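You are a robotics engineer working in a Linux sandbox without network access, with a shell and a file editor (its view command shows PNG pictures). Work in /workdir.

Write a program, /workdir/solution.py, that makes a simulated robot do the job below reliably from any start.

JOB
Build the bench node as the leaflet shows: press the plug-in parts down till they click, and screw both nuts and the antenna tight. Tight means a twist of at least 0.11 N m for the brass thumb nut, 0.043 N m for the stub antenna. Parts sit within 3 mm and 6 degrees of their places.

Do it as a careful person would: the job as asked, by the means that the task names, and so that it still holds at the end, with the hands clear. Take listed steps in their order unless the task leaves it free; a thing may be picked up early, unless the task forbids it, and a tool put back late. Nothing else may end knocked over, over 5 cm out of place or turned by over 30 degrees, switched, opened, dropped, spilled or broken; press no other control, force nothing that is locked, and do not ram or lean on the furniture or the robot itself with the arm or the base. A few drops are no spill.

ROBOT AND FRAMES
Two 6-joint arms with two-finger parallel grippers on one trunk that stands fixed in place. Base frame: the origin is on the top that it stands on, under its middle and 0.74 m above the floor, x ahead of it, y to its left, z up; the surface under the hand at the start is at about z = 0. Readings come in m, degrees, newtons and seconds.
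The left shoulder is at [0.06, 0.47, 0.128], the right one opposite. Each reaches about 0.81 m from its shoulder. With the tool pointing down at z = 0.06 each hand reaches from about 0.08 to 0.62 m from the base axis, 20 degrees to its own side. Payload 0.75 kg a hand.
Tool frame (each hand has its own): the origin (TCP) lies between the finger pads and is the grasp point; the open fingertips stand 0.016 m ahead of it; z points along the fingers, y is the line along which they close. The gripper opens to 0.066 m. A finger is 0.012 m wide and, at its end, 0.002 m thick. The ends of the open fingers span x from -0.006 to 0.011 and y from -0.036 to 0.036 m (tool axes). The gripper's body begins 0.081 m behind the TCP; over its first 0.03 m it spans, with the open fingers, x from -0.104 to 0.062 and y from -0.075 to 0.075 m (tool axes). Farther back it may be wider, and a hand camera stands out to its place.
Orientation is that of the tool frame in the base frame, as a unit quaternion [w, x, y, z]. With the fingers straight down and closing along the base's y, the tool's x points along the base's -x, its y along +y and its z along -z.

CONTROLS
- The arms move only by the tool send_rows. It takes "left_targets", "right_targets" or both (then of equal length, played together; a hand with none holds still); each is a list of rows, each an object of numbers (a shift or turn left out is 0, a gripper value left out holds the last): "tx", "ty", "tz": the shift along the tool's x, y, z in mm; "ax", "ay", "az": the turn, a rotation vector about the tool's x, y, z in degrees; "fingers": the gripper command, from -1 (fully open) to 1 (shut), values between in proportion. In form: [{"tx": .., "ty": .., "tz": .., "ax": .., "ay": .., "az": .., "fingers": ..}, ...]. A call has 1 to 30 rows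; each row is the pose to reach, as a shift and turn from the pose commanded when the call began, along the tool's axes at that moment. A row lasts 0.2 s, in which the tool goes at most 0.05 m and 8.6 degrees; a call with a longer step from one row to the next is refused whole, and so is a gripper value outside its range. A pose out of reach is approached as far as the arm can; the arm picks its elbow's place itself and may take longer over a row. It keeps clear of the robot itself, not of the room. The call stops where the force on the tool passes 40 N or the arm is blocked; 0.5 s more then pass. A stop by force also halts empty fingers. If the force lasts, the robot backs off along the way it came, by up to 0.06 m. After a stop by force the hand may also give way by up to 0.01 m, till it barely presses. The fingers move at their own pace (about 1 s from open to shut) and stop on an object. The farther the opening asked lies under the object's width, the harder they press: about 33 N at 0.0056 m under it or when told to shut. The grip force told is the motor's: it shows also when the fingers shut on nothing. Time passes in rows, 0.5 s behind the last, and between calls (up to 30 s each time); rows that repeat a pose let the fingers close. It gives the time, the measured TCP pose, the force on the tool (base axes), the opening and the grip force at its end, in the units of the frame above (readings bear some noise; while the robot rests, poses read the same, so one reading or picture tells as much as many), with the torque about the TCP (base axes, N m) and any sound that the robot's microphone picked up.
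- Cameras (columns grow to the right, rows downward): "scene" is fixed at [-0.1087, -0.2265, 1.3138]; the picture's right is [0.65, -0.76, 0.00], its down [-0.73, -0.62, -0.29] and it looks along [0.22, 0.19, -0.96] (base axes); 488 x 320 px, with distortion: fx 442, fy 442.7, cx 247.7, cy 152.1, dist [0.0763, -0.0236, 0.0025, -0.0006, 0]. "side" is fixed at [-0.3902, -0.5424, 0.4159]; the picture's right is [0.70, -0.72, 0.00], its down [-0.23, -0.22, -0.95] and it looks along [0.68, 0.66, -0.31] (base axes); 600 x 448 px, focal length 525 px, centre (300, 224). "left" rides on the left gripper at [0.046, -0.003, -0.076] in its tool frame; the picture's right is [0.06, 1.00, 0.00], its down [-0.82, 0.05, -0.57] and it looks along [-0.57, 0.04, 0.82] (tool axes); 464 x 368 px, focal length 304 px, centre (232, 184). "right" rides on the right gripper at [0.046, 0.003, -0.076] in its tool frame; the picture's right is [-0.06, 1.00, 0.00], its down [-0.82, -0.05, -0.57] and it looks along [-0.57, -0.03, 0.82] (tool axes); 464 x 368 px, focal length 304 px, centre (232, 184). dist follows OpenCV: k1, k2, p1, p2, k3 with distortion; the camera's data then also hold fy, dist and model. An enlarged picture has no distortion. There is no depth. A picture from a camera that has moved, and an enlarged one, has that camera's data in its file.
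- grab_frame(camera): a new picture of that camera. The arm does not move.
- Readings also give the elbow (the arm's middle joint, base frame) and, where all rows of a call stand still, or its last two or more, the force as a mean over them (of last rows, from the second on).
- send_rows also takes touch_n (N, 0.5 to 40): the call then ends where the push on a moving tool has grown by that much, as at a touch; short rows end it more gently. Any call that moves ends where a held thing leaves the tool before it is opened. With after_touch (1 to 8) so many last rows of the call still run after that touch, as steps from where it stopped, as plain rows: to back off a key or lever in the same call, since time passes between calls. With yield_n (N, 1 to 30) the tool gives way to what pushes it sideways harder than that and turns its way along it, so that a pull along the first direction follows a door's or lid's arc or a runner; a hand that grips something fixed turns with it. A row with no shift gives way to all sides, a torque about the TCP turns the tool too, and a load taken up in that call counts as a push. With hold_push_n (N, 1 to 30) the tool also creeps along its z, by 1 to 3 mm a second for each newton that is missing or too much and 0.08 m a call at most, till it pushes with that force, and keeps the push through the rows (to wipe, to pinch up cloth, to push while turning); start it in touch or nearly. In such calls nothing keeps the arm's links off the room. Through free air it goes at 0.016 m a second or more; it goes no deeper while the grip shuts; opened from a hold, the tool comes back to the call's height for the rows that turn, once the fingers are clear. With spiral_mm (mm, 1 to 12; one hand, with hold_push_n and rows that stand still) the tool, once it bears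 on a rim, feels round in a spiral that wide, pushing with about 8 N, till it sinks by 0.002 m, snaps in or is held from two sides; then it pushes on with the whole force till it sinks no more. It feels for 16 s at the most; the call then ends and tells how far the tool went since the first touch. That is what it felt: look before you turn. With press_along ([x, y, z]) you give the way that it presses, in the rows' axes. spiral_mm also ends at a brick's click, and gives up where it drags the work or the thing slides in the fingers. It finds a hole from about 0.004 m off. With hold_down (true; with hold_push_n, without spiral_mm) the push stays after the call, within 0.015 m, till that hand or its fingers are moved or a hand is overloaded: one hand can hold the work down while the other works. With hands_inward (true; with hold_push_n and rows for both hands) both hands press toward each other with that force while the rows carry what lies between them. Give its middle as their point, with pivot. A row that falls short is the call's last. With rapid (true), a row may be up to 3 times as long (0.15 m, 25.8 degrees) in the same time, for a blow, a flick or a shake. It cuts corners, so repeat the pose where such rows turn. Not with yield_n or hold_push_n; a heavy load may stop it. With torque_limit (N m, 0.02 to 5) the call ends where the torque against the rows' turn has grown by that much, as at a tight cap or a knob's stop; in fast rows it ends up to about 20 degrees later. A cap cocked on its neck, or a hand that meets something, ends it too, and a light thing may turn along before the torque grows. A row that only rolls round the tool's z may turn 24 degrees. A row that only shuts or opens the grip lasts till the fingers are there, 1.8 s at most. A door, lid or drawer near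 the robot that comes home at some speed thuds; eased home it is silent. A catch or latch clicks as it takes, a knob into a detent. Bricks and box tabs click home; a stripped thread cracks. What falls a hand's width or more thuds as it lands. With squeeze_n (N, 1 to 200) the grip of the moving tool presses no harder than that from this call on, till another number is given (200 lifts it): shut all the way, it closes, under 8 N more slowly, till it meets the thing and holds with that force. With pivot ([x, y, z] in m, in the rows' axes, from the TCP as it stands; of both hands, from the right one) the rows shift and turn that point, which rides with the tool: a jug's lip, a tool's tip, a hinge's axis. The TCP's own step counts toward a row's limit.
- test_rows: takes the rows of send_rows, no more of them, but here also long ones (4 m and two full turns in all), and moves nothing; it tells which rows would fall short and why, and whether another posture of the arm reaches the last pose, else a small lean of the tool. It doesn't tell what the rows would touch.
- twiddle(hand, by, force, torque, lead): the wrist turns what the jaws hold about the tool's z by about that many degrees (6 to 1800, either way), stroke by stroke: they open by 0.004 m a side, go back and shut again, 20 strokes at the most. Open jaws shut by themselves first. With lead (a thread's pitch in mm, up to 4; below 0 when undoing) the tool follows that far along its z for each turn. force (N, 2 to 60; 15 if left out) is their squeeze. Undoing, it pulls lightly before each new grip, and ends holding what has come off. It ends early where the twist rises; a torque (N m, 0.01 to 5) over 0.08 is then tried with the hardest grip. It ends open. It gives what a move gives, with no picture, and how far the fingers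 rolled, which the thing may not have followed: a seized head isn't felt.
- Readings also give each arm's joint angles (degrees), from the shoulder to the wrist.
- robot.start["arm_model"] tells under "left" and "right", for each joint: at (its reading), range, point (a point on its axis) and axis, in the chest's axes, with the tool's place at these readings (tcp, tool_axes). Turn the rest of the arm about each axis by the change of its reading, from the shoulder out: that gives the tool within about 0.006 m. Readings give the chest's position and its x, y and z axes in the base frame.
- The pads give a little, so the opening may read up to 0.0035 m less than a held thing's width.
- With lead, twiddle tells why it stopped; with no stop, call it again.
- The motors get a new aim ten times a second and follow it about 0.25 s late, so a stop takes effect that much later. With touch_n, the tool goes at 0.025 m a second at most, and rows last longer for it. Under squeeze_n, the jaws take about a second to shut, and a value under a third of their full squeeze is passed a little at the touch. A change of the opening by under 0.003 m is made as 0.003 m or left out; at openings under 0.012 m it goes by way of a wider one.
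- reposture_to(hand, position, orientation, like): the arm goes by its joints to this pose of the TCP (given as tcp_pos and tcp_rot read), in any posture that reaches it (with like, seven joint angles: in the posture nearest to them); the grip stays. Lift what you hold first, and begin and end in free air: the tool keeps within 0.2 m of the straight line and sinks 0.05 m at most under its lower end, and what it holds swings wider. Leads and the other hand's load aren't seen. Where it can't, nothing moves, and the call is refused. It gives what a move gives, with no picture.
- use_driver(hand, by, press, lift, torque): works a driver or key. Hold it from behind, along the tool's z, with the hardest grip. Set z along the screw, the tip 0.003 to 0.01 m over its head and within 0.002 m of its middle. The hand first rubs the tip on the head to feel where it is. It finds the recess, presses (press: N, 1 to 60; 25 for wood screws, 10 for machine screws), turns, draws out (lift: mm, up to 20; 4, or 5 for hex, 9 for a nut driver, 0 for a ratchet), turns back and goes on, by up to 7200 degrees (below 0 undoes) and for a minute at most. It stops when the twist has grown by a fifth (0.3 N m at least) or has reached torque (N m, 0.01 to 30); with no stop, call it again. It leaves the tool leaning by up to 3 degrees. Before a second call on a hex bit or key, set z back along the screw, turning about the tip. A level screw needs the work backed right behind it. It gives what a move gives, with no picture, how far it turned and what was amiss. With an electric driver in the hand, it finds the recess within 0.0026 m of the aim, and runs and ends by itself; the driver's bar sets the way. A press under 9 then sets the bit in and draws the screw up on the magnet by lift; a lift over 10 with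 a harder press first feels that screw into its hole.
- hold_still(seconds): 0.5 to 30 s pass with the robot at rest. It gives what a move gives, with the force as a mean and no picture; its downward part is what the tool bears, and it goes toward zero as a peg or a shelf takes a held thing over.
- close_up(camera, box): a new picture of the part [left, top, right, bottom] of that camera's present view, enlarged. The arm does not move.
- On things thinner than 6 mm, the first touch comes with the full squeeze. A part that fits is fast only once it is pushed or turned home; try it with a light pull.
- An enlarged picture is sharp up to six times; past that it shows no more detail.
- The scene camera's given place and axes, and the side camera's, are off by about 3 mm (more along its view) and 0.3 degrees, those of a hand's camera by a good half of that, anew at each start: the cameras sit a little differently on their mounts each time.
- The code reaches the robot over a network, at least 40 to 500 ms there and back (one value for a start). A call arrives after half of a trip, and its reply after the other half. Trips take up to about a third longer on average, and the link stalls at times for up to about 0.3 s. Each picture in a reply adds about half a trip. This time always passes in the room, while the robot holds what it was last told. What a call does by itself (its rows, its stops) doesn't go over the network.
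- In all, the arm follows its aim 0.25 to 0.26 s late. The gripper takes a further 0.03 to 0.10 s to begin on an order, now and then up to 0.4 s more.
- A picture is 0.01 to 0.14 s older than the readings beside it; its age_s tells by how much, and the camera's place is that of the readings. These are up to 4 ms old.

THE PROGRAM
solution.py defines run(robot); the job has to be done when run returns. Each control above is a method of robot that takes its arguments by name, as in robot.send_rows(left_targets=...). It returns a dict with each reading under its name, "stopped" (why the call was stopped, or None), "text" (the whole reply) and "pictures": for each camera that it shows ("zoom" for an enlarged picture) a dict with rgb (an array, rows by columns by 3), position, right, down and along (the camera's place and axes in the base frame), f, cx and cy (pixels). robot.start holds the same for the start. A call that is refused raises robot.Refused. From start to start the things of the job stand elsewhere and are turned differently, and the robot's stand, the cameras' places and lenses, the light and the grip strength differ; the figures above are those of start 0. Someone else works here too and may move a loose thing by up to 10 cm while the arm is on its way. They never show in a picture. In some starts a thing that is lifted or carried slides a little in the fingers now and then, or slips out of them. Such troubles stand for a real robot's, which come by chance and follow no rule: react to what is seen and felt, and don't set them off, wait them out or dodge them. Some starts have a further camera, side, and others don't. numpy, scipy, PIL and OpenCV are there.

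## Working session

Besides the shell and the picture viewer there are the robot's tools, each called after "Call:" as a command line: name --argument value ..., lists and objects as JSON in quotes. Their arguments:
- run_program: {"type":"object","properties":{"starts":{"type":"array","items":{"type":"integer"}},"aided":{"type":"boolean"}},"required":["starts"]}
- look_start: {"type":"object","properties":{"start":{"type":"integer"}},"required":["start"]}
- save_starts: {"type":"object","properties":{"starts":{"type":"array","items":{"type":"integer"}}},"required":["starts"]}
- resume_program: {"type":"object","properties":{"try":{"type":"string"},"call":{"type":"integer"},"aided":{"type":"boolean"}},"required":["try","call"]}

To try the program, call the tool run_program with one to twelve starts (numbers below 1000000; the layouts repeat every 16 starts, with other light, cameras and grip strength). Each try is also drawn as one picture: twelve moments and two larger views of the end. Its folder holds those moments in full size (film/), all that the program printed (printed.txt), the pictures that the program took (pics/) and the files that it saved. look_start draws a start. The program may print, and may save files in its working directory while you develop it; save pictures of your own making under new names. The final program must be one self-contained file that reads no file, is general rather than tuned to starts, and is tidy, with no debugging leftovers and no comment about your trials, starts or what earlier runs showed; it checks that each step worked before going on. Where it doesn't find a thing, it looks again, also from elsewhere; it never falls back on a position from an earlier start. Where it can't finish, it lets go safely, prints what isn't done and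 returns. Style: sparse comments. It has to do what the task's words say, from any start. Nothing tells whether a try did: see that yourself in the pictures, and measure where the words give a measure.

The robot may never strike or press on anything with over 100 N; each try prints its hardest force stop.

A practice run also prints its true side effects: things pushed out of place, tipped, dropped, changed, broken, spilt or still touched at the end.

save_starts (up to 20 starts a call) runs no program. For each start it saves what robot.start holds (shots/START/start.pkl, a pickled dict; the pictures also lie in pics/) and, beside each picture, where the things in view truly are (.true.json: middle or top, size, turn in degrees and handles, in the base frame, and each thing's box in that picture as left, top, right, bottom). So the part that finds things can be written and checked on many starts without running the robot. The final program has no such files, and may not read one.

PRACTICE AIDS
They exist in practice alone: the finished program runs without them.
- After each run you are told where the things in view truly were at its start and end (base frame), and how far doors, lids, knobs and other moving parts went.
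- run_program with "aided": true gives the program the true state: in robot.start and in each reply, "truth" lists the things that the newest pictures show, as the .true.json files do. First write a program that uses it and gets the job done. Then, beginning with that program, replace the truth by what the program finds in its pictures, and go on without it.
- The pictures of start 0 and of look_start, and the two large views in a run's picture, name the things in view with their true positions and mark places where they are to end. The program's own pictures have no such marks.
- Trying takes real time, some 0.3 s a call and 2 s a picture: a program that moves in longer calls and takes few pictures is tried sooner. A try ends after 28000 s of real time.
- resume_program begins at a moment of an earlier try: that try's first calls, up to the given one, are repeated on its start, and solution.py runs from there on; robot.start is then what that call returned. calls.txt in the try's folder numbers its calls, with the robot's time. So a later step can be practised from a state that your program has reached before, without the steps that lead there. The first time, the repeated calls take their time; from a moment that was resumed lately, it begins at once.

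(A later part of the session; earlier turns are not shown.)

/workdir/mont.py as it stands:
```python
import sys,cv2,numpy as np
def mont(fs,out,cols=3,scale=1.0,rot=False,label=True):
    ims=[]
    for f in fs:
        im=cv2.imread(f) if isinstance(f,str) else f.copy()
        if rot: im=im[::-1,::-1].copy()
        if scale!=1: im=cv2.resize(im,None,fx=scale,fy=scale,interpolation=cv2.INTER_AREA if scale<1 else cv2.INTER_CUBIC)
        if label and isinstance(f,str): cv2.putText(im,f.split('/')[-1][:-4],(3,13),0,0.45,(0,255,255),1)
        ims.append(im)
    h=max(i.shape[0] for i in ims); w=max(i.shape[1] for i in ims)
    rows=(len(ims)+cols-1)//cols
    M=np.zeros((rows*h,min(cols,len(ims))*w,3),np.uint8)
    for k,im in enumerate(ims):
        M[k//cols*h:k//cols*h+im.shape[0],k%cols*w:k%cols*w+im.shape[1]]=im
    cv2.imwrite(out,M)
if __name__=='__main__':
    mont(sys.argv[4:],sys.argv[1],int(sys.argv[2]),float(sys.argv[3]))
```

Call:
run_program --starts '[0,1,2,3,4,5,6,7,8,9,10,14]' --aided true

```text
start 0: the program ran to its end; ended at 220 s after 119 calls; force stops 0; side effects: nd computer is still touched; picture: runs/019_start0/film.png
truly, at the start (base frame, m): node chassis middle [0.186, 0.263, 0.021], turned 28.0 degrees; computer board middle [0.255, 0.019, 0.031], turned -84.0 degrees; controller board middle [0.345, 0.203, 0.008], turned -153.0 degrees; nylon spacer middle [0.194, -0.054, 0.01], turned -73.0 degrees; nylon spacer middle [0.262, 0.125, 0.01], turned -107.0 degrees; chip cooler middle [0.442, 0.116, 0.008], turned -161.0 degrees; brass thumb nut middle [0.257, -0.292, 0.008], turned 80.0 degrees; brass thumb nut middle [0.358, -0.102, 0.016], turned -81.0 degrees; four-pole plug middle [0.315, -0.246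, 0.006], turned -124.0 degrees; three-pole plug middle [0.174, 0.061, 0.006], turned 102.0 degrees; radio module middle [0.423, -0.058, 0.01], turned 108.0 degrees; clip-in fan middle [0.271, -0.121, 0.01], turned 102.0 degrees; stub antenna middle [0.348, -0.184, 0.033], turned 88.0 degrees; board rest middle [0.335, 0.08, 0.011], turned -90.0 degrees; peg block middle [0.35, -0.106, 0.008], turned -92.0 degrees; board rest middle [0.255, 0.024, 0.011], turned -84.0 degrees
truly, at the end (base frame, m): node chassis middle [0.186, 0.263, 0.021], turned 28.0 degrees; computer board middle [0.256, 0.018, 0.067], turned -84.0 degrees; controller board middle [0.345, 0.203, 0.008], turned -153.0 degrees; nylon spacer middle [0.194, -0.054, 0.01], turned -73.0 degrees; nylon spacer middle [0.262, 0.125, 0.01], turned -107.0 degrees; chip cooler middle [0.442, 0.116, 0.008], turned -161.0 degrees; brass thumb nut middle [0.257, -0.292, 0.008], turned 80.0 degrees; brass thumb nut middle [0.358, -0.102, 0.016], turned -81.0 degrees; four-pole plug middle [0.315, -0.246, 0.006], turned -124.0 degrees; three-pole plug middle [0.174, 0.061, 0.006], turned 102.0 degrees; radio module middle [0.423, -0.058, 0.01], turned 108.0 degrees; clip-in fan middle [0.271, -0.121, 0.01], turned 102.0 degrees; stub antenna middle [0.348, -0.184, 0.033], turned 88.0 degrees; board rest middle [0.255, 0.024, 0.011], turned -84.0 degrees; board rest middle [0.335, 0.08, 0.011], turned -90.0 degrees; peg block middle [0.35, -0.106, 0.008], turned -92.0 degrees

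start 1: the program ran to its end; ended at 317 s after 176 calls; force stops 0; side effects: nd cooler is still touched; picture: runs/019_start1/film.png
truly, at the start (base frame, m): node chassis middle [0.254, -0.097, 0.021], turned 99.0 degrees; computer board middle [0.237, 0.062, 0.031], turned -70.0 degrees; controller board middle [0.11, 0.099, 0.008], turned -74.0 degrees; nylon spacer middle [0.332, 0.217, 0.01], turned -58.0 degrees; nylon spacer middle [0.131, -0.164, 0.01], turned 33.0 degrees; chip cooler middle [0.121, -0.05, 0.008], turned 50.0 degrees; brass thumb nut middle [0.265, -0.236, 0.008], turned 30.0 degrees; brass thumb nut middle [0.174, -0.201, 0.008], turned 111.0 degrees; four-pole plug middle [0.129, -0.12, 0.006], turned -163.0 degrees; three-pole plug middle [0.465, -0.243, 0.006], turned 24.0 degrees; radio module middle [0.169, -0.404, 0.01], turned 99.0 degrees; clip-in fan middle [0.414, 0.038, 0.01], turned -1.0 degrees; stub antenna middle [0.359, -0.26, 0.033], turned 96.0 degrees; board rest middle [0.235, 0.067, 0.011], turned -70.0 degrees; board rest middle [0.335, 0.08, 0.011], turned -90.0 degrees; peg block middle [0.351, -0.182, 0.008], turned -84.0 degrees
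truly, at the end (base frame, m): node chassis middle [0.254, -0.097, 0.021], turned 99.0 degrees; computer board middle [0.253, -0.096, 0.022], turned 99.0 degrees; controller board middle [0.11, 0.099, 0.008], turned -74.0 degrees; nylon spacer middle [0.332, 0.217, 0.01], turned -58.0 degrees; nylon spacer middle [0.131, -0.164, 0.01], turned 33.0 degrees; chip cooler middle [0.336, -0.025, 0.049], turned 60.0 degrees; brass thumb nut middle [0.265, -0.236, 0.008], turned 30.0 degrees; brass thumb nut middle [0.174, -0.201, 0.008], turned 111.0 degrees; four-pole plug middle [0.129, -0.12, 0.006], turned -163.0 degrees; three-pole plug middle [0.465, -0.243, 0.006], turned 24.0 degrees; radio module middle [0.169, -0.404, 0.01], turned 99.0 degrees; clip-in fan middle [0.414, 0.038, 0.01], turned -1.0 degrees; stub antenna middle [0.359, -0.26, 0.033], turned 96.0 degrees; board rest middle [0.335, 0.08, 0.011], turned -90.0 degrees; board rest middle [0.235, 0.067, 0.011], turned -70.0 degrees; peg block middle [0.351, -0.182, 0.008], turned -84.0 degrees

start 2: the program ran to its end; ended at 754 s after 480 calls; force stops 0; side effects: nd nut0 is still touched; picture: runs/019_start2/film.png
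truly, at the start (base frame, m): node chassis middle [0.254, -0.03, 0.021], turned -99.0 degrees; computer board middle [0.257, 0.151, 0.031], turned -85.0 degrees; controller board middle [0.44, 0.207, 0.008], turned 61.0 degrees; nylon spacer middle [0.471, -0.045, 0.01], turned 163.0 degrees; nylon spacer middle [0.245, -0.164, 0.01], turned 32.0 degrees; chip cooler middle [0.064, 0.083, 0.008], turned 137.0 degrees; brass thumb nut middle [0.123, -0.09, 0.008], turned 107.0 degrees; brass thumb nut middle [0.373, -0.2, 0.008], turned 78.0 degrees; four-pole plug middle [0.309, -0.225, 0.006], turned -33.0 degrees; three-pole plug middle [0.137, -0.036, 0.006], turned 127.0 degrees; radio module middle [0.258, -0.261, 0.01], turned -112.0 degrees; clip-in fan middle [0.197, -0.153, 0.01], turned 166.0 degrees; stub antenna middle [0.379, -0.112, 0.033], turned 102.0 degrees; board rest middle [0.335, 0.13, 0.011], turned -90.0 degrees; peg block middle [0.363, -0.036, 0.008], turned -78.0 degrees; board rest middle [0.256, 0.157, 0.011], turned -85.0 degrees
truly, at the end (base frame, m): node chassis middle [0.253, -0.029, 0.021], turned -100.0 degrees; computer board middle [0.253, -0.03, 0.022], turned -100.0 degrees; controller board middle [0.253, -0.029, 0.032], turned -99.0 degrees; nylon spacer middle [0.238, 0.019, 0.025], turned 60.0 degrees; nylon spacer middle [0.229, -0.038, 0.025], turned 107.0 degrees; chip cooler middle [0.254, -0.013, 0.024], turned 80.0 degrees; brass thumb nut middle [0.243, 0.022, 0.058], turned 61.0 degrees; brass thumb nut middle [0.373, -0.2, 0.008], turned 78.0 degrees; four-pole plug middle [0.309, -0.225, 0.006], turned -33.0 degrees; three-pole plug middle [0.137, -0.036, 0.006], turned 127.0 degrees; radio module middle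 [0.258, -0.261, 0.01], turned -112.0 degrees; clip-in fan middle [0.197, -0.153, 0.01], turned 166.0 degrees; stub antenna middle [0.379, -0.112, 0.033], turned 102.0 degrees; peg block middle [0.363, -0.036, 0.008], turned -78.0 degrees; board rest middle [0.256, 0.157, 0.011], turned -85.0 degrees; board rest middle [0.335, 0.13, 0.011], turned -90.0 degrees

start 3: the program ran to its end; ended at 628 s after 345 calls; force stops 0; side effects: none; picture: runs/019_start3/film.png
truly, at the start (base frame, m): node chassis middle [0.162, -0.159, 0.021], turned -84.0 degrees; computer board middle [0.262, 0.055, 0.031], turned -88.0 degrees; controller board middle [0.131, 0.005, 0.008], turned 126.0 degrees; nylon spacer middle [0.194, 0.187, 0.01], turned 146.0 degrees; nylon spacer middle [0.43, -0.248, 0.01], turned -127.0 degrees; chip cooler middle [0.414, 0.085, 0.008], turned -106.0 degrees; brass thumb nut middle [0.4, -0.059, 0.008], turned 155.0 degrees; brass thumb nut middle [0.265, -0.041, 0.008], turned 83.0 degrees; four-pole plug middle [0.402, 0.019, 0.006], turned 79.0 degrees; three-pole plug middle [0.31, -0.325, 0.006], turned 62.0 degrees; radio module middle [0.123, -0.311, 0.01], turned -108.0 degrees; clip-in fan middle [0.45, -0.091, 0.01], turned -8.0 degrees; stub antenna middle [0.348, -0.211, 0.033], turned 87.0 degrees; board rest middle [0.262, 0.061, 0.011], turned -88.0 degrees; board rest middle [0.335, 0.08, 0.011], turned -90.0 degrees; peg block middle [0.351, -0.133, 0.008], turned -93.0 degrees
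truly, at the end (base frame, m): node chassis middle [0.162, -0.159, 0.021], turned -85.0 degrees; computer board middle [0.162, -0.159, 0.022], turned -85.0 degrees; controller board middle [0.162, -0.159, 0.032], turned -85.0 degrees; nylon spacer middle [0.136, -0.116, 0.025], turned 1.0 degrees; nylon spacer middle [0.141, -0.174, 0.025], turned -70.0 degrees; chip cooler middle [0.159, -0.143, 0.024], turned -85.0 degrees; brass thumb nut middle [0.4, -0.059, 0.008], turned 155.0 degrees; brass thumb nut middle [0.265, -0.041, 0.008], turned 83.0 degrees; four-pole plug middle [0.402, 0.019, 0.006], turned 79.0 degrees; three-pole plug middle [0.31, -0.325, 0.006], turned 62.0 degrees; radio module middle [0.123, -0.311, 0.01], turned -108.0 degrees; clip-in fan middle [0.45, -0.091, 0.01], turned -8.0 degrees; stub antenna middle [0.348, -0.211, 0.033], turned 87.0 degrees; knurled nut middle [0.235, 0.396, 0.019], turned 90.0 degrees; purple fuse carrier middle [0.331, 0.52, 0.013], turned -99.0 degrees; locking bar middle [0.315, 0.38, 0.006], turned -90.0 degrees

start 4: the program ran to its end; ended at 285 s after 134 calls; force stops 0; side effects: nd computer is still touched; picture: runs/019_start4/film.png
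truly, at the start (base frame, m): node chassis middle [0.222, -0.076, 0.021], turned -179.0 degrees; computer board middle [0.239, 0.109, 0.031], turned -109.0 degrees; controller board middle [0.438, 0.095, 0.008], turned 115.0 degrees; nylon spacer middle [0.191, -0.228, 0.01], turned -79.0 degrees; nylon spacer middle [0.261, -0.339, 0.01], turned 33.0 degrees; chip cooler middle [0.456, -0.005, 0.008], turned -7.0 degrees; brass thumb nut middle [0.392, -0.211, 0.008], turned -33.0 degrees; brass thumb nut middle [0.236, -0.239, 0.008], turned -118.0 degrees; four-pole plug middle [0.078, 0.019, 0.006], turned -65.0 degrees; three-pole plug middle [0.096, -0.057, 0.006], turned 90.0 degrees; radio module middle [0.236, -0.196, 0.01], turned 19.0 degrees; clip-in fan middle [0.07, -0.195, 0.01], turned 45.0 degrees; stub antenna middle [0.327, -0.2, 0.033], turned 88.0 degrees; grey fuse carrier middle [0.275, 0.52, 0.013], turned -84.0 degrees; locking bar middle [0.315, 0.38, 0.006], turned -90.0 degrees; knurled nut middle [0.235, 0.444, 0.019], turned 90.0 degrees
truly, at the end (base frame, m): node chassis middle [0.222, -0.076, 0.021], turned -179.0 degrees; computer board middle [0.238, 0.11, 0.069], turned -109.0 degrees; controller board middle [0.438, 0.095, 0.008], turned 115.0 degrees; nylon spacer middle [0.191, -0.228, 0.01], turned -79.0 degrees; nylon spacer middle [0.261, -0.339, 0.01], turned 33.0 degrees; chip cooler middle [0.456, -0.005, 0.008], turned -7.0 degrees; brass thumb nut middle [0.392, -0.211, 0.008], turned -33.0 degrees; brass thumb nut middle [0.236, -0.239, 0.008], turned -118.0 degrees; four-pole plug middle [0.078, 0.019, 0.006], turned -65.0 degrees; three-pole plug middle [0.096, -0.057, 0.006], turned 90.0 degrees; radio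 module middle [0.236, -0.196, 0.01], turned 19.0 degrees; clip-in fan middle [0.07, -0.195, 0.01], turned 45.0 degrees; stub antenna middle [0.327, -0.2, 0.033], turned 88.0 degrees; board rest middle [0.241, 0.114, 0.011], turned -109.0 degrees; board rest middle [0.335, 0.08, 0.011], turned -90.0 degrees; scrap tray middle [0.27, -0.515, 0.014], turned -90.0 degrees

start 5: the program ran to its end; ended at 212 s after 122 calls; force stops 0; side effects: nd computer is still touched; picture: runs/019_start5/film.png
truly, at the start (base frame, m): node chassis middle [0.221, -0.033, 0.021], turned -95.0 degrees; computer board middle [0.246, 0.118, 0.031], turned -92.0 degrees; controller board middle [0.395, 0.267, 0.008], turned -143.0 degrees; nylon spacer middle [0.169, -0.284, 0.01], turned -69.0 degrees; nylon spacer middle [0.155, -0.186, 0.01], turned 134.0 degrees; chip cooler middle [0.285, 0.307, 0.008], turned -8.0 degrees; brass thumb nut middle [0.24, -0.216, 0.008], turned 167.0 degrees; brass thumb nut middle [0.364, -0.213, 0.008], turned -118.0 degrees; four-pole plug middle [0.103, -0.062, 0.006], turned -56.0 degrees; three-pole plug middle [0.415, -0.004, 0.006], turned -157.0 degrees; radio module middle [0.121, -0.149, 0.01], turned 87.0 degrees; clip-in fan middle [0.105, 0.022, 0.01], turned -176.0 degrees; stub antenna middle [0.354, -0.152, 0.033], turned 98.0 degrees; locking bar middle [0.315, 0.43, 0.006], turned -90.0 degrees; purple fuse carrier middle [0.331, 0.57, 0.013], turned -99.0 degrees; knurled nut middle [0.235, 0.446, 0.019], turned 90.0 degrees
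truly, at the end (base frame, m): node chassis middle [0.221, -0.033, 0.021], turned -95.0 degrees; computer board middle [0.245, 0.118, 0.067], turned -92.0 degrees; controller board middle [0.395, 0.267, 0.008], turned -143.0 degrees; nylon spacer middle [0.169, -0.284, 0.01], turned -69.0 degrees; nylon spacer middle [0.155, -0.186, 0.01], turned 134.0 degrees; chip cooler middle [0.285, 0.307, 0.008], turned -8.0 degrees; brass thumb nut middle [0.24, -0.216, 0.008], turned 167.0 degrees; brass thumb nut middle [0.364, -0.213, 0.008], turned -118.0 degrees; four-pole plug middle [0.103, -0.062, 0.006], turned -56.0 degrees; three-pole plug middle [0.415, -0.004, 0.006], turned -157.0 degrees; radio module middle [0.121, -0.149, 0.01], turned 87.0 degrees; clip-in fan middle [0.105, 0.022, 0.01], turned -176.0 degrees; stub antenna middle [0.354, -0.152, 0.033], turned 98.0 degrees; board rest middle [0.246, 0.124, 0.011], turned -92.0 degrees; board rest middle [0.335, 0.13, 0.011], turned -90.0 degrees; scrap tray middle [0.27, -0.465, 0.014], turned -90.0 degrees

start 6: the program ran to its end; ended at 450 s after 278 calls; force stops 0; side effects: nd spacer1 is still touched; picture: runs/019_start6/film.png
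truly, at the start (base frame, m): node chassis middle [0.212, -0.133, 0.021], turned 166.0 degrees; computer board middle [0.234, 0.035, 0.031], turned -110.0 degrees; controller board middle [0.412, 0.086, 0.008], turned -105.0 degrees; nylon spacer middle [0.403, -0.058, 0.01], turned -76.0 degrees; nylon spacer middle [0.336, 0.128, 0.01], turned -73.0 degrees; chip cooler middle [0.471, -0.096, 0.008], turned 102.0 degrees; brass thumb nut middle [0.18, -0.254, 0.008], turned -148.0 degrees; brass thumb nut middle [0.102, -0.039, 0.008], turned -7.0 degrees; four-pole plug middle [0.367, -0.417, 0.006], turned 6.0 degrees; three-pole plug middle [0.403, -0.094, 0.006], turned -9.0 degrees; radio module middle [0.376, -0.335, 0.01], turned -172.0 degrees; clip-in fan middle [0.116, -0.309, 0.01], turned 110.0 degrees; stub antenna middle [0.336, -0.236, 0.033], turned 93.0 degrees; board rest middle [0.335, 0.03, 0.011], turned -90.0 degrees; board rest middle [0.236, 0.04, 0.011], turned -110.0 degrees; peg block middle [0.332, -0.158, 0.008], turned -87.0 degrees
truly, at the end (base frame, m): node chassis middle [0.213, -0.134, 0.021], turned 166.0 degrees; computer board middle [0.212, -0.133, 0.022], turned 166.0 degrees; controller board middle [0.412, 0.086, 0.008], turned -105.0 degrees; nylon spacer middle [0.261, -0.123, 0.025], turned 128.0 degrees; nylon spacer middle [0.334, 0.129, 0.047], turned -74.0 degrees; chip cooler middle [0.228, -0.135, 0.024], turned -13.0 degrees; brass thumb nut middle [0.18, -0.254, 0.008], turned -148.0 degrees; brass thumb nut middle [0.102, -0.039, 0.008], turned -7.0 degrees; four-pole plug middle [0.367, -0.417, 0.006], turned 6.0 degrees; three-pole plug middle [0.403, -0.094, 0.006], turned -9.0 degrees; radio module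 middle [0.376, -0.335, 0.01], turned -172.0 degrees; clip-in fan middle [0.116, -0.309, 0.01], turned 110.0 degrees; stub antenna middle [0.336, -0.236, 0.033], turned 93.0 degrees; board rest middle [0.335, 0.03, 0.011], turned -90.0 degrees; board rest middle [0.236, 0.04, 0.011], turned -110.0 degrees; locking bar middle [0.315, 0.33, 0.006], turned -90.0 degrees

start 7: the program ran to its end; ended at 214 s after 121 calls; force stops 0; side effects: nd computer is still touched; picture: runs/019_start7/film.png
truly, at the start (base frame, m): node chassis middle [0.183, -0.119, 0.021], turned -163.0 degrees; computer board middle [0.246, 0.049, 0.031], turned -85.0 degrees; controller board middle [0.364, 0.061, 0.016], turned 19.0 degrees; nylon spacer middle [0.286, -0.153, 0.01], turned -168.0 degrees; nylon spacer middle [0.41, -0.032, 0.01], turned 80.0 degrees; chip cooler middle [0.293, 0.18, 0.008], turned 103.0 degrees; brass thumb nut middle [0.428, 0.174, 0.008], turned 96.0 degrees; brass thumb nut middle [0.259, -0.23, 0.008], turned 121.0 degrees; four-pole plug middle [0.17, 0.089, 0.006], turned -10.0 degrees; three-pole plug middle [0.067, -0.189, 0.006], turned 93.0 degrees; radio module middle [0.159, -0.02, 0.01], turned 19.0 degrees; clip-in fan middle [0.342, -0.317, 0.01], turned 172.0 degrees; stub antenna middle [0.355, -0.196, 0.033], turned 89.0 degrees; board rest middle [0.246, 0.054, 0.011], turned -85.0 degrees; board rest middle [0.337, 0.082, 0.011], turned -114.0 degrees; peg block middle [0.356, -0.118, 0.008], turned -91.0 degrees
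truly, at the end (base frame, m): node chassis middle [0.183, -0.119, 0.021], turned -163.0 degrees; computer board middle [0.245, 0.048, 0.068], turned -85.0 degrees; controller board middle [0.364, 0.061, 0.016], turned 19.0 degrees; nylon spacer middle [0.286, -0.153, 0.01], turned -168.0 degrees; nylon spacer middle [0.41, -0.032, 0.01], turned 80.0 degrees; chip cooler middle [0.293, 0.18, 0.008], turned 103.0 degrees; brass thumb nut middle [0.428, 0.174, 0.008], turned 96.0 degrees; brass thumb nut middle [0.259, -0.23, 0.008], turned 121.0 degrees; four-pole plug middle [0.17, 0.089, 0.006], turned -10.0 degrees; three-pole plug middle [0.067, -0.189, 0.006], turned 93.0 degrees; radio module middle [0.159, -0.02, 0.01], turned 19.0 degrees; clip-in fan middle [0.342, -0.317, 0.01], turned 172.0 degrees; stub antenna middle [0.355, -0.196, 0.033], turned 89.0 degrees; board rest middle [0.246, 0.054, 0.011], turned -85.0 degrees; board rest middle [0.337, 0.082, 0.011], turned -114.0 degrees; knurled nut middle [0.235, 0.444, 0.019], turned 90.0 degrees

start 8: the program ran to its end; ended at 228 s after 120 calls; force stops 0; side effects: nd computer is still touched; picture: runs/019_start8/film.png
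truly, at the start (base frame, m): node chassis middle [0.232, -0.089, 0.021], turned -94.0 degrees; computer board middle [0.251, 0.093, 0.031], turned -85.0 degrees; controller board middle [0.359, 0.206, 0.008], turned -161.0 degrees; nylon spacer middle [0.158, -0.187, 0.01], turned 175.0 degrees; nylon spacer middle [0.245, 0.01, 0.01], turned 45.0 degrees; chip cooler middle [0.081, 0.027, 0.008], turned 176.0 degrees; brass thumb nut middle [0.459, 0.019, 0.008], turned -10.0 degrees; brass thumb nut middle [0.345, -0.267, 0.008], turned -155.0 degrees; four-pole plug middle [0.145, -0.111, 0.006], turned 60.0 degrees; three-pole plug middle [0.063, -0.107, 0.006], turned -170.0 degrees; radio module middle [0.145, -0.064, 0.01], turned -44.0 degrees; clip-in fan middle [0.15, -0.272, 0.01], turned 139.0 degrees; stub antenna middle [0.338, -0.206, 0.033], turned 98.0 degrees; purple fuse carrier middle [0.331, 0.52, 0.013], turned -99.0 degrees; grey fuse carrier middle [0.275, 0.52, 0.013], turned -84.0 degrees; locking bar middle [0.315, 0.38, 0.006], turned -90.0 degrees
truly, at the end (base frame, m): node chassis middle [0.232, -0.089, 0.021], turned -94.0 degrees; computer board middle [0.25, 0.092, 0.065], turned -85.0 degrees; controller board middle [0.359, 0.206, 0.008], turned -161.0 degrees; nylon spacer middle [0.158, -0.187, 0.01], turned 175.0 degrees; nylon spacer middle [0.245, 0.01, 0.01], turned 45.0 degrees; chip cooler middle [0.081, 0.027, 0.008], turned 176.0 degrees; brass thumb nut middle [0.459, 0.019, 0.008], turned -10.0 degrees; brass thumb nut middle [0.345, -0.267, 0.008], turned -155.0 degrees; four-pole plug middle [0.145, -0.111, 0.006], turned 60.0 degrees; three-pole plug middle [0.063, -0.107, 0.006], turned -170.0 degrees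; radio module middle [0.145, -0.064, 0.01], turned -44.0 degrees; clip-in fan middle [0.15, -0.272, 0.01], turned 139.0 degrees; stub antenna middle [0.338, -0.206, 0.033], turned 98.0 degrees; board rest middle [0.251, 0.099, 0.011], turned -85.0 degrees; board rest middle [0.335, 0.08, 0.011], turned -90.0 degrees; knurled nut middle [0.235, 0.444, 0.019], turned 90.0 degrees

start 9: the program ran to its end; ended at 244 s after 130 calls; force stops 0; side effects: nd computer is still touched; picture: runs/019_start9/film.png
truly, at the start (base frame, m): node chassis middle [0.259, -0.049, 0.021], turned -89.0 degrees; computer board middle [0.222, 0.173, 0.031], turned -124.0 degrees; controller board middle [0.435, 0.232, 0.008], turned -77.0 degrees; nylon spacer middle [0.259, -0.202, 0.01], turned -37.0 degrees; nylon spacer middle [0.442, -0.148, 0.01], turned 82.0 degrees; chip cooler middle [0.405, -0.023, 0.008], turned -171.0 degrees; brass thumb nut middle [0.255, 0.074, 0.008], turned 175.0 degrees; brass thumb nut middle [0.167, -0.196, 0.008], turned 116.0 degrees; four-pole plug middle [0.331, -0.21, 0.006], turned 65.0 degrees; three-pole plug middle [0.14, -0.073, 0.006], turned 102.0 degrees; radio module middle [0.181, -0.064, 0.01], turned 26.0 degrees; clip-in fan middle [0.396, -0.258, 0.01], turned 19.0 degrees; stub antenna middle [0.339, -0.15, 0.033], turned 90.0 degrees; peg block middle [0.34, -0.072, 0.008], turned -90.0 degrees; board rest middle [0.335, 0.13, 0.011], turned -90.0 degrees; board rest middle [0.225, 0.178, 0.011], turned -124.0 degrees
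truly, at the end (base frame, m): node chassis middle [0.259, -0.049, 0.021], turned -89.0 degrees; computer board middle [0.222, 0.174, 0.068], turned -124.0 degrees; controller board middle [0.435, 0.232, 0.008], turned -77.0 degrees; nylon spacer middle [0.259, -0.202, 0.01], turned -37.0 degrees; nylon spacer middle [0.442, -0.148, 0.01], turned 82.0 degrees; chip cooler middle [0.405, -0.023, 0.008], turned -171.0 degrees; brass thumb nut middle [0.255, 0.074, 0.008], turned 175.0 degrees; brass thumb nut middle [0.167, -0.196, 0.008], turned 116.0 degrees; four-pole plug middle [0.331, -0.21, 0.006], turned 65.0 degrees; three-pole plug middle [0.14, -0.073, 0.006], turned 102.0 degrees; radio module middle [0.181, -0.064, 0.01], turned 26.0 degrees; clip-in fan middle [0.396, -0.258, 0.01], turned 19.0 degrees; stub antenna middle [0.339, -0.15, 0.033], turned 90.0 degrees; board rest middle [0.225, 0.178, 0.011], turned -124.0 degrees; board rest middle [0.335, 0.13, 0.011], turned -90.0 degrees; scrap tray middle [0.271, -0.465, 0.014], turned -90.0 degrees

start 10: the program ran to its end; ended at 527 s after 329 calls; force stops 1, the hardest at 40 N; side effects: nd control is still touched; picture: runs/019_start10/film.png
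truly, at the start (base frame, m): node chassis middle [0.394, -0.318, 0.021], turned 109.0 degrees; computer board middle [0.172, 0.019, 0.031], turned -71.0 degrees; controller board middle [0.452, 0.018, 0.008], turned -99.0 degrees; nylon spacer middle [0.343, -0.09, 0.018], turned -134.0 degrees; nylon spacer middle [0.181, -0.285, 0.01], turned 160.0 degrees; chip cooler middle [0.262, -0.107, 0.008], turned 47.0 degrees; brass thumb nut middle [0.298, 0.232, 0.008], turned 142.0 degrees; brass thumb nut middle [0.206, -0.153, 0.008], turned 85.0 degrees; four-pole plug middle [0.149, -0.076, 0.006], turned 59.0 degrees; three-pole plug middle [0.451, -0.179, 0.006], turned -8.0 degrees; radio module middle [0.281, -0.379, 0.01], turned -50.0 degrees; clip-in fan middle [0.073, -0.298, 0.01], turned 104.0 degrees; stub antenna middle [0.332, -0.177, 0.033], turned 90.0 degrees; board rest middle [0.335, 0.08, 0.011], turned -90.0 degrees; board rest middle [0.17, 0.024, 0.011], turned -71.0 degrees; peg block middle [0.331, -0.099, 0.008], turned -90.0 degrees
truly, at the end (base frame, m): node chassis middle [0.397, -0.316, 0.021], turned 106.0 degrees; computer board middle [0.397, -0.316, 0.022], turned 106.0 degrees; controller board middle [0.395, -0.332, 0.04], turned 112.0 degrees; nylon spacer middle [0.429, -0.354, 0.025], turned 126.0 degrees; nylon spacer middle [0.414, -0.298, 0.025], turned -83.0 degrees; chip cooler middle [0.403, -0.331, 0.024], turned -73.0 degrees; brass thumb nut middle [0.298, 0.232, 0.008], turned 142.0 degrees; brass thumb nut middle [0.206, -0.153, 0.008], turned 85.0 degrees; four-pole plug middle [0.149, -0.076, 0.006], turned 59.0 degrees; three-pole plug middle [0.451, -0.179, 0.006], turned -8.0 degrees; radio module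 middle [0.281, -0.379, 0.01], turned -50.0 degrees; clip-in fan middle [0.073, -0.298, 0.01], turned 104.0 degrees; stub antenna middle [0.332, -0.177, 0.033], turned 90.0 degrees; knurled nut middle [0.235, 0.444, 0.019], turned 90.0 degrees; knurled nut middle [0.235, 0.396, 0.019], turned 90.0 degrees; purple fuse carrier middle [0.33, 0.52, 0.013], turned -99.0 degrees

start 14: the program ran to its end; ended at 179 s after 108 calls; force stops 0; side effects: none; picture: runs/019_start14/film.png
truly, at the start (base frame, m): node chassis middle [0.212, -0.087, 0.021], turned 66.0 degrees; computer board middle [0.127, 0.116, 0.031], turned -91.0 degrees; controller board middle [0.285, 0.245, 0.008], turned -174.0 degrees; nylon spacer middle [0.418, -0.093, 0.01], turned -28.0 degrees; nylon spacer middle [0.205, -0.243, 0.01], turned 60.0 degrees; chip cooler middle [0.173, 0.231, 0.008], turned -21.0 degrees; brass thumb nut middle [0.335, 0.0, 0.009], turned 179.0 degrees; brass thumb nut middle [0.149, -0.255, 0.008], turned 100.0 degrees; four-pole plug middle [0.283, -0.306, 0.006], turned -47.0 degrees; three-pole plug middle [0.421, -0.25, 0.006], turned -98.0 degrees; radio module middle [0.118, 0.019, 0.01], turned -124.0 degrees; clip-in fan middle [0.4, -0.172, 0.01], turned -30.0 degrees; stub antenna middle [0.328, -0.186, 0.033], turned 90.0 degrees; board rest middle [0.335, 0.13, 0.011], turned -90.0 degrees; peg block middle [0.328, -0.108, 0.008], turned -90.0 degrees; bench node leaflet middle [0.595, -0.075, 0.133], turned -82.0 degrees
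truly, at the end (base frame, m): node chassis middle [0.212, -0.087, 0.021], turned 66.0 degrees; computer board middle [0.127, 0.116, 0.031], turned -91.0 degrees; controller board middle [0.285, 0.245, 0.008], turned -174.0 degrees; nylon spacer middle [0.418, -0.093, 0.01], turned -28.0 degrees; nylon spacer middle [0.205, -0.243, 0.01], turned 60.0 degrees; chip cooler middle [0.173, 0.231, 0.008], turned -21.0 degrees; brass thumb nut middle [0.335, 0.0, 0.009], turned 179.0 degrees; brass thumb nut middle [0.149, -0.255, 0.008], turned 100.0 degrees; four-pole plug middle [0.283, -0.306, 0.006], turned -47.0 degrees; three-pole plug middle [0.421, -0.25, 0.006], turned -98.0 degrees; radio module middle [0.118, 0.019, 0.01], turned -124.0 degrees; clip-in fan middle [0.4, -0.172, 0.01], turned -30.0 degrees; stub antenna middle [0.328, -0.186, 0.033], turned 90.0 degrees; peg block middle [0.328, -0.108, 0.008], turned -90.0 degrees; knurled nut middle [0.235, 0.446, 0.019], turned 90.0 degrees; locking bar middle [0.316, 0.43, 0.006], turned -90.0 degrees
```

```bash
cd /workdir; for s in 0 1 2 3 4 5 6 7 8 9 10 14; do echo "--- $s"; grep -v "poise" runs/019_start$s/log.txt | grep -v '^  File\|^    \|Traceback\|^$' | tail -n 5 | cut -c1-170; done
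```

```text
--- 0
[110 208s c5] #19 check computer board sup 0.79 len 966 d [0.31 0.32 1.18] [ 1.26  0.86 -0.5 ]
[116 216s c5] pick miss [-0.54 -0.9   0.66] force [-2.7  6.8  0.4]
[117 217s c5] gripped computer board 56.80 58 33.50 force [-1.87  3.58  1.15] moved [-0.54 -0.58  0.75]
[119 220s c5] #20 hold computer board sup 0.80 len 930 d [-0.22 -0.06 -0.17] [-0.42  0.06  0.01]
<run_path>.Trouble: the computer board sits badly in the fingers
--- 1
[170 308s c7] #33 check cooler sup 0.91 len 335 d [ 0.   -0.21  0.26] [-0.45 -0.14  0.11]
[173 312s c7] pick miss [0.77 0.33 1.28] force [-2.2 -3.4 -0.5]
[174 314s c7] gripped cooler 27.40 28 29.80 force [-2.42 -4.22  2.31] moved [0.77 0.33 1.28]
[176 316s c7] #34 hold cooler sup 0.83 len 351 d [ 0.05 -0.07  0.02] [-0.22 -0.1   0.23]
<run_path>.Trouble: the cooler sits badly in the fingers
--- 2
[478 752s c13] dip [-1.72  0.72  0.19] [0.4 2.4 7.7]
[479 752s c13] #124 hold nut sup 0.94 len 80 d [-0.04 -0.    0.04] [ 0.01  0.13 -0.01]
[479 752s c13] #125 check controller board sup 0.55 len 204 d [-0.06 -0.16  0.8 ] [-0.01 -0.13  0.27]
[479 752s c13] dipped [-1.21  0.91 -0.58] [0.4 2.4 7.7]
<run_path>.Trouble: the nut found no way into its seat
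--- 3
[344 626s c11] #93 check controller board sup 0.88 len 637 d [ 0.06 -0.88 -0.53] [ 0.05  0.04 -0.05]
[344 626s c11] #94 studs stud ends sup 0.87 len 21 d [-0.3   0.55  0.  ] [ 0.   -0.   -0.05]
[345 628s c11] checkpoint 5 call 345
[345 628s c11] ===== nut
<run_path>.Trouble: no grip takes the nut to its place
--- 4
[126 272s c6] #19 check computer board sup 0.83 len 898 d [-0.03  0.08 -0.46] [0.06 0.19 0.01]
[131 280s c6] pick miss [ 0.29 -0.3   1.12] force [0.1 0.3 1.2]
[132 281s c6] gripped computer board 56.90 58 29.70 force [-0.88  1.04  2.74] moved [ 0.45 -0.74  1.61]
[134 284s c6] #20 hold computer board sup 0.81 len 853 d [-0.2   0.16 -0.02] [ 0.85  0.04 -0.17]
<run_path>.Trouble: the computer board sits badly in the fingers
--- 5
[112 199s c5] #19 check computer board sup 0.68 len 909 d [ 0.18 -0.14  0.17] [ 0.4   0.46 -0.29]
[119 208s c5] pick miss [ 0.33  0.1  -0.21] force [-2.1  5.1  0.1]
[120 210s c6] gripped computer board 57.00 58 28.90 force [-1.1   2.48  1.76] moved [-0.19  1.21 -0.37]
[122 212s c6] #20 hold computer board sup 0.82 len 941 d [-0.71  0.05 -1.14] [-0.01  1.57  0.04]
<run_path>.Trouble: the computer board sits badly in the fingers
--- 6
[269 438s c10] #70 check spacer sup 0.97 len 45 d [ 0.2   0.03 -0.76] [0.01 0.03 0.25]
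[275 446s c10] pick miss [0.48 0.91 0.45] force [ 0.3 -0.8  2.1]
[276 447s c10] gripped spacer 10.10 12 31.50 force [-1.51  2.1   0.63] moved [ 1.63 -0.6   3.03]
[278 450s c10] #71 hold spacer sup 0.82 len 52 d [ 0.61  0.06 -0.15] [-0.08 -0.09  0.02]
<run_path>.Trouble: the spacer sits badly in the fingers
--- 7
[114 204s c5] #19 check computer board sup 0.84 len 901 d [-0.07  0.09  0.01] [ 0.    0.36 -0.01]
[118 209s c5] pick miss [ 0.1  -0.64  0.67] force [-1.3 -6.7 -0.8]
[119 211s c5] gripped computer board 57.00 58 33.30 force [-1.96 -5.76  0.44] moved [ 0.06 -0.29  1.04]
[121 214s c6] #20 hold computer board sup 0.82 len 887 d [0.36 0.03 0.35] [ 0.3   0.1  -0.06]
<run_path>.Trouble: the computer board sits badly in the fingers
--- 8
[111 216s c5] #19 check computer board sup 0.82 len 827 d [0.04 0.13 0.09] [-0.06 -0.21 -0.19]
[117 223s c5] pick miss [0.39 0.27 0.7 ] force [0.9 1.8 1.4]
[118 225s c5] gripped computer board 57.20 58 30.80 force [-0.79 -3.1   2.42] moved [0.43 0.58 1.59]
[120 228s c6] #20 hold computer board sup 0.78 len 821 d [ 0.19  0.11 -0.08] [ 0.08  0.01 -0.18]
<run_path>.Trouble: the computer board sits badly in the fingers
--- 9
[121 230s c6] #19 check computer board sup 0.68 len 945 d [-0.07 -0.25  0.46] [ 0.61 -0.21 -0.16]
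[127 239s c6] pick miss [-0.13 -0.35 -0.09] force [-0.9  0.5  0.8]
[128 241s c6] gripped computer board 57.00 58 27.40 force [-1.22  1.59  2.07] moved [-0.12 -0.37 -0.12]
[130 243s c6] #20 hold computer board sup 0.81 len 997 d [ 0.35  0.03 -1.44] [-0.21  1.79  0.42]
<run_path>.Trouble: the computer board sits badly in the fingers
--- 10
[315 501s c10] gripped controller board 23.40 25 24.30 force [-0.65  0.08  4.84] moved [-0.03 -0.02 -1.06]
[317 504s c10] #92 hold controller board sup 0.88 len 546 d [-0.11 -0.    0.1 ] [-0.09 -0.07  0.07]
[321 516s c10] #93 hold controller board sup 0.86 len 551 d [ 0.08 -0.02 -0.09] [-0.28  0.38 -0.02]
[329 527s c10]   reply send_rows stopped in row 4 (right hand): the force on the tool passed its limit at 40 N (the readings are from after the stop); the commanded pose 
<run_path>.Trouble: stopped in row 4 (right hand): the force on the tool passed its limit at 40 N (the readings are from after the stop); the commanded pose is now the me
--- 14
[104 169s c5] #14 first controller board sup 0.75 len 1226 d [-3.66  1.76  0.32] [-0.07 -0.07 -0.02]
[107 178s c5] #15 first fan sup 0.97 len 233 d [-4.29  0.64  0.93] [0.01 0.   0.53]
[108 179s c5] checkpoint 0 call 108
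[108 179s c5] ===== computer board
<run_path>.Trouble: no grip takes the computer board to its place
```

```bash
cd /workdir && awk '/===== nut/{f=1} f' runs/019_start2/log.txt | cut -c1-150 | head -90; echo; awk '/===== controller/{f=1} f' runs/019_start10/log.txt | cut -c1-250 | head -40
```

```text
[351 577s c11] ===== nut
[351 577s c11] plan nut right final False cost 0.12 1.51 lean 15.00 w 20
[354 586s c11] #95 check nut sup 0.96 len 70 d [ 1.04 -4.88 -0.71] [ 0.12  0.11 -1.  ]
[356 588s c11] #96 check nut sup 0.95 len 68 d [-0.19  0.04 -1.01] [ 0.06 -0.05  0.42]
[357 590s c11]    poise 0 [-0.47  1.71] 6.07 1.12
[358 592s c11]    poise 1 [0.38 0.23] 4.93 0.09
[359 593s c11]    poise 2 [0.72 0.3 ] 3.25 0.12
[360 595s c11] pick miss [ 0.61  0.09 -0.62] force [0.1 0.9 0.9]
[361 596s c11] gripped nut 18.50 20 24.70 force [-0.34 -0.77  2.58] moved [0.87 0.78 0.51]
[363 599s c11] #97 hold nut sup 0.72 len 74 d [ 0.3  -0.03 -0.34] [-0.13 -2.09 -0.06]
[365 603s c11] #98 hold nut sup 0.84 len 76 d [-0.01 -0.01 -0.02] [-0.1   0.65 -0.08]
[367 607s c11] put [0.65 0.82 0.1 ] [-0.1  0.4  1.3]
[368 608s c11] put [0.65 0.91 0.64] [-0.7  0.6  6.1]
[372 613s c11] #99 check nut sup 0.95 len 74 d [0.22 0.32 0.78] [-0.   -0.01  0.4 ]
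[372 613s c11] plan nut right final True cost 0.00 0.01 lean 0.01 w 20
[374 617s c11] #100 check nut sup 0.90 len 82 d [ 0.18  0.37 -2.2 ] [ 0.18  0.21 -0.43]
[376 620s c11] #101 check nut sup 0.90 len 86 d [-0.14  0.05  0.51] [ 0.07  0.24 -0.1 ]
[377 621s c11]    poise 0 [1.11 1.46] 4.71 0.75
[378 622s c11]    poise 1 [0.94 1.45] 2.61 0.67
[379 624s c11]    poise 2 [0.86 0.65] 2.77 0.63
[380 625s c11]    poise 3 [-0.01 -0.87] 3.90 0.51
[381 626s c11]    poise 4 [-0.09 -0.76] 3.80 0.52
[382 627s c11] pick miss [-0.33  0.79  0.56] force [-0.9  1.2  1.5]
[383 628s c11] gripped nut 18.90 20 24.90 force [-0.21 -0.35  2.35] moved [-0.13  1.    1.14]
[385 631s c11] #102 hold nut sup 0.93 len 84 d [ 0.32 -0.01  0.1 ] [-0.18  0.65 -0.05]
[388 639s c12] #103 hold nut sup 0.94 len 79 d [-0.33 -0.04  0.54] [ 0.04 -0.52 -0.01]
[388 639s c12] #104 check controller board sup 0.81 len 714 d [ 4.45 -0.91  1.91] [-0.38 -0.13 -0.11]
[388 639s c12] #105 studs stud ends sup 0.56 len 11 d [-0.13 -0.09  0.  ] [ 0.   -0.    0.06]
[391 643s c12] #106 hold nut sup 0.92 len 80 d [ 0.2   0.06 -0.23] [ 0.01  0.53 -0.  ]
[391 643s c12] #107 check controller board sup 0.82 len 349 d [0.04 0.76 0.72] [0.28 0.   0.11]
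[391 643s c12]    poise 0 [-1.11  0.56] 7.04 0.63
[392 645s c12]    poise 1 [-0.55  1.97] -0.19 0.62
[393 646s c12]    poise 2 [-0.06  0.58] 0.30 0.54
[394 647s c12]    poise 3 [-0.22 -0.42] 1.33 0.50
[394 647s c12] hover [0. 0.] [-0.66  0.18  1.34] [-0.15 -0.44  0.14] [-0.5  0.8 -2.6]
[395 649s c12] dip [-1.57  0.15 -1.08] [-0.9 -2.8  3.5]
[396 650s c12] dip [-1.69  0.17 -1.05] [-0.3 -1.   4.9]
[397 652s c12] dip [-1.75  0.15 -1.04] [-0.2 -0.8  5.2]
[398 652s c12] #108 hold nut sup 0.94 len 78 d [ 0.03  0.02 -0.02] [-0.05  0.13 -0.01]
[398 652s c12] #109 check controller board sup 0.82 len 284 d [-0.08 -0.28  0.02] [-0.05 -0.01 -0.06]
[398 652s c12] dipped [-2.01  0.19 -1.01] [-0.2 -0.8  5.2]
[399 654s c12]    poise 0 [ 0.2  -2.37] 6.30 0.68
[400 655s c12]    poise 1 [ 0.59 -2.43] 5.69 0.70
[401 656s c12]    poise 2 [ 0.58 -2.38] 5.35 0.70
[402 658s c12]    poise 3 [ 0.55 -2.55] 3.57 0.72
[403 659s c12]    poise 4 [0.32 0.8 ] 1.53 0.58
[404 660s c12]    poise 5 [0.61 1.61] 1.89 0.62
[405 661s c12]    poise 6 [ 0.12 -0.01] 4.56 0.49
[405 661s c12] hover [0. 0.] [-0.67 -0.    4.58] [ 0.26 -0.62  0.02] [ 2.8  4.2 -1.6]
[406 663s c12] dip [-0.54  0.55  0.73] [-1.8 -3.1  0.2]
[407 664s c12] dip [-0.37  0.33 -2.04] [-1.7 -3.8  1.3]
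[408 666s c12] dip [-0.37  0.41 -2.12] [-1.  -2.4  0.2]
[409 666s c12] #110 hold nut sup 0.95 len 79 d [-0.1   0.01 -0.38] [ 0.03  0.19 -0.01]
[409 666s c12] #111 check controller board sup 0.85 len 286 d [-0.53  0.4  -0.28] [ 0.02 -0.03 -0.47]
[409 666s c12] dipped [ 0.25  0.58 -1.47] [-1.  -2.4  0.2]
[410 668s c12]    poise 0 [-0.94  0.6 ] 2.47 0.93
[411 669s c12]    poise 1 [ 0.48 -1.09] 7.52 0.12
[412 671s c12]    poise 2 [ 0.23 -0.77] 2.34 0.21
[413 672s c12]    poise 3 [-0.92  0.14] 0.07 0.25
[414 673s c12]    poise 4 [0.66 0.21] 0.43 0.20
[415 674s c12]    poise 5 [ 0.63 -0.13] 3.01 0.18
[416 675s c12]    poise 6 [ 0.25 -0.42] 3.70 0.20
[416 675s c12] hover [-0.25 -0.25] [-1.19 -0.48  3.75] [ 0.47 -0.18 -0.28] [ 0.5 -0.4 -2.5]
[417 677s c12] dip [-0.98  0.37 -0.13] [-1.8 -2.7  1.8]
[418 678s c12] dip [-1.26  0.26 -1.88] [-3.3 -4.8  0.7]
[419 679s c12] dip [-1.38  0.29 -1.85] [-1.4 -3.3  5.8]
[420 679s c12] #112 hold nut sup 0.93 len 79 d [-1.13 -0.01 -0.06] [ 0.01  1.36 -0.01]
[420 679s c12] #113 check controller board sup 0.47 len 267 d [-0.12  0.98  0.75] [ 0.12 -0.13  0.43]
[420 679s c12] dipped [-0.66 -0.33 -1.78] [-1.4 -3.3  5.8]
[421 682s c12]    poise 0 [-0.48 -0.38] 2.81 1.30
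[422 683s c12]    poise 1 [-0.47 -0.25] 6.05 0.24
[423 685s c12]    poise 2 [-0.32 -0.29] 3.99 0.13
[423 685s c12] hover [ 0.5 -0.5] [-0.46 -0.13  4.05] [ 0.37 -0.25 -0.  ] [-1.5 -3.   0.6]
[424 686s c12] dip [ 0.11 -0.53 -0.11] [-2.1 -4.5  1.3]
[425 687s c12] dip [ 0.18 -0.57 -0.85] [-0.6 -2.3  0.2]
[426 689s c12] dip [-0.12 -0.46 -1.68] [-1.1 -1.3  4.1]
[427 689s c12] #114 hold nut sup 0.96 len 78 d [-0.02 -0.01  0.09] [ 0.02  0.89 -0.01]
[427 689s c12] #115 check controller board sup 0.45 len 270 d [-0.04  0.69  0.69] [ 0.13 -0.12  0.48]
[427 689s c12] dipped [-0.21 -0.41 -1.77] [-1.1 -1.3  4.1]
[428 691s c12]    poise 0 [ 0.14 -0.59] 3.44 0.61
[429 692s c12]    poise 1 [ 0.08 -1.19] 2.67 0.64
[430 693s c12]    poise 2 [-0.7  -1.19] 1.13 0.79
[431 694s c12]    poise 3 [-0.2  -0.73] 2.59 0.70
[432 696s c12]    poise 4 [-0.31 -0.45] 2.78 0.67
[433 697s c12]    poise 5 [-0.27  0.06] 2.49 0.63
[433 697s c12] hover [ 0.75 -0.25] [0.37 0.09 2.54] [ 0.74 -0.55 -0.1 ] [ 3.   8.7 -0.3]
[434 698s c12] dip [1.29 0.78 0.11] [1.  2.7 9.6]
[435 700s c12] dip [1.17 0.79 0.05] [ 1.5  2.2 11.3]
[436 701s c12] dip [1.23 0.83 0.03] [ 1.2  3.6 11. ]
[437 701s c12] #116 hold nut sup 0.94 len 78 d [0.02 0.   0.04] [-0.01  0.36 -0.01]

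[269 415s c9] ===== controller board
[269 415s c9] plan controller board right final True cost 0.70 0.83 lean 25.66 w 25
[272 423s c9] #74 check computer board sup 0.69 len 389 d [ 1.57 -5.76  0.02] [ 0.13  0.09 -0.15]
[272 423s c9] #75 studs stud ends sup 0.10 len 9 d [-0.01  0.03 -0.  ] [ 0.  0. -0.]
[274 425s c9] #76 check computer board sup 0.51 len 528 d [ 0.46 -1.18 -0.27] [-0.15  0.03  0.03]
[277 432s c9] relocated chassis [ 394.  -318.    -0.2]
[279 436s c9] #77 first chassis sup 0.76 len 662 d [-0.87 -2.19 -0.77] [-0.1   0.25  0.3 ]
[279 436s c9] plan controller board right final True cost 0.70 0.82 lean 25.66 w 25
[281 442s c9] #78 check computer board sup 0.68 len 368 d [ 1.97 -5.08  0.6 ] [ 0.07 -0.1  -0.11]
[281 442s c9] #79 studs stud ends sup 0.15 len 9 d [-0.03  0.06 -0.  ] [ 0.    0.   -0.01]
[283 444s c9] #80 check computer board sup 0.51 len 534 d [ 0.4  -1.39 -0.28] [ 0.04 -0.08  0.09]
[286 450s c9] relocated chassis [ 394.  -318.    -0.2]
[288 454s c9] #81 first chassis sup 0.75 len 662 d [-0.77 -1.67 -0.76] [-0.05  0.25  0.37]
[288 454s c9] plan controller board right final True cost 0.70 0.82 lean 25.66 w 25
[290 460s c10] #82 check computer board sup 0.67 len 387 d [ 1.71 -5.46  0.44] [ 0.03 -0.08 -0.14]
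[290 460s c10] #83 studs stud ends sup 0.10 len 9 d [-0.01  0.04 -0.  ] [0. 0. 0.]
[292 462s c10] #84 check computer board sup 0.49 len 563 d [ 0.02  0.41 -0.12] [ 0.03 -0.04  0.06]
[295 468s c10] relocated chassis [ 394.  -318.    -0.2]
[297 471s c10] #85 first chassis sup 0.76 len 663 d [-0.81 -1.41 -0.98] [-0.06  0.25  0.34]
[297 471s c10] plan controller board right final True cost 0.70 0.87 lean 25.66 w 25
[299 477s c10] #86 check computer board sup 0.69 len 427 d [ 1.7  -4.89  0.23] [ 0.06 -0.09 -0.19]
[299 477s c10] #87 studs stud ends sup 0.26 len 17 d [-0.07 -0.04 -0.  ] [ 0.    0.   -0.04]
[301 479s c10] #88 check computer board sup 0.55 len 676 d [ 0.31 -0.58 -1.12] [ 0.21 -0.07 -0.09]
[301 479s c10] #89 studs stud ends sup 0.10 len 12 d [ 0.01 -0.04  0.  ] [ 0. -0.  0.]
[304 488s c10] #90 check controller board sup 0.91 len 701 d [-0.01 -1.58 -2.12] [-0.06  0.39 -0.11]
[306 490s c10] #91 check controller board sup 0.92 len 680 d [-0.01  0.02 -0.18] [0.04 0.09 0.03]
[307 492s c10]    poise 0 [1.79 0.7 ] 5.99 0.64
[308 493s c10]    poise 1 [ 0.98 -0.29] 5.06 0.34
[309 495s c10]    poise 2 [ 0.62 -0.85] 5.02 0.17
[310 496s c10]    poise 3 [ 1.13 -0.88] 2.60 0.13
[311 497s c10]    poise 4 [-0.19  0.23] 2.32 0.20
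[314 500s c10] pick miss [-0.55  0.16 -1.37] force [-0.1 -0.3  0.9]
[315 501s c10] gripped controller board 23.40 25 24.30 force [-0.65  0.08  4.84] moved [-0.03 -0.02 -1.06]
[317 504s c10] #92 hold controller board sup 0.88 len 546 d [-0.11 -0.    0.1 ] [-0.09 -0.07  0.07]
[321 516s c10] #93 hold controller board sup 0.86 len 551 d [ 0.08 -0.02 -0.09] [-0.28  0.38 -0.02]
[321 516s c10]    poise 0 [5.08 1.06] 2.64 6.68
[322 518s c10]    poise 1 [5.9  3.39] -1.46 3.02
[323 519s c10]    poise 2 [5.84 3.43] -2.43 2.92
[324 520s c10]    poise 3 [5.73 3.7 ] -2.98 2.82
[325 522s c10]    poise 4 [5.5 4.1] -3.22 2.80
```

```bash
cd /workdir && python3 mont.py /tmp/m.png 4 0.85 runs/019_start2/dbg/{104,107,109,111,113,115}_*.jpg runs/019_start10/dbg/{074,076,077,088,092,093}_*.jpg; grep "cal right\|cal left" runs/019_start2/log.txt | tail -1;  grep "cal right" runs/019_start2/log.txt | tail -1; grep "cal left" runs/019_start10/log.txt | tail -1;  grep "cal right" runs/019_start10/log.txt | tail -1
```

```text
[45 106s c4] cal left [-1.41  0.34 -0.45  0.4  -2.19 -6.85] [258.02 147.22  23.6 ] [ 6.38 16.23  2.22  5.3   7.97  3.87 10.71  2.57 22.36  6.05  5.86  9.5 ]
[29 61s c3] cal right [ 0.02  0.49 -0.09 -6.64 -0.43 -3.  ] [279.95 138.87  23.6 ] [ 5.59 20.02  1.3   2.71  6.73  1.02]
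[50 126s c4] cal left [ 1.06  0.03 -0.79 -2.51  1.76  3.07] [171.81  17.8   23.6 ] [ 2.56  2.34  1.    2.45  3.84  1.68  4.68  6.71  2.74  4.51 10.54 11.37]
[32 72s c3] cal right [-0.04  0.11  0.13 -1.32  0.02 -4.36] [175.18  17.24  23.6 ] [2.92 1.93 0.9  2.43 3.18 1.95]
```

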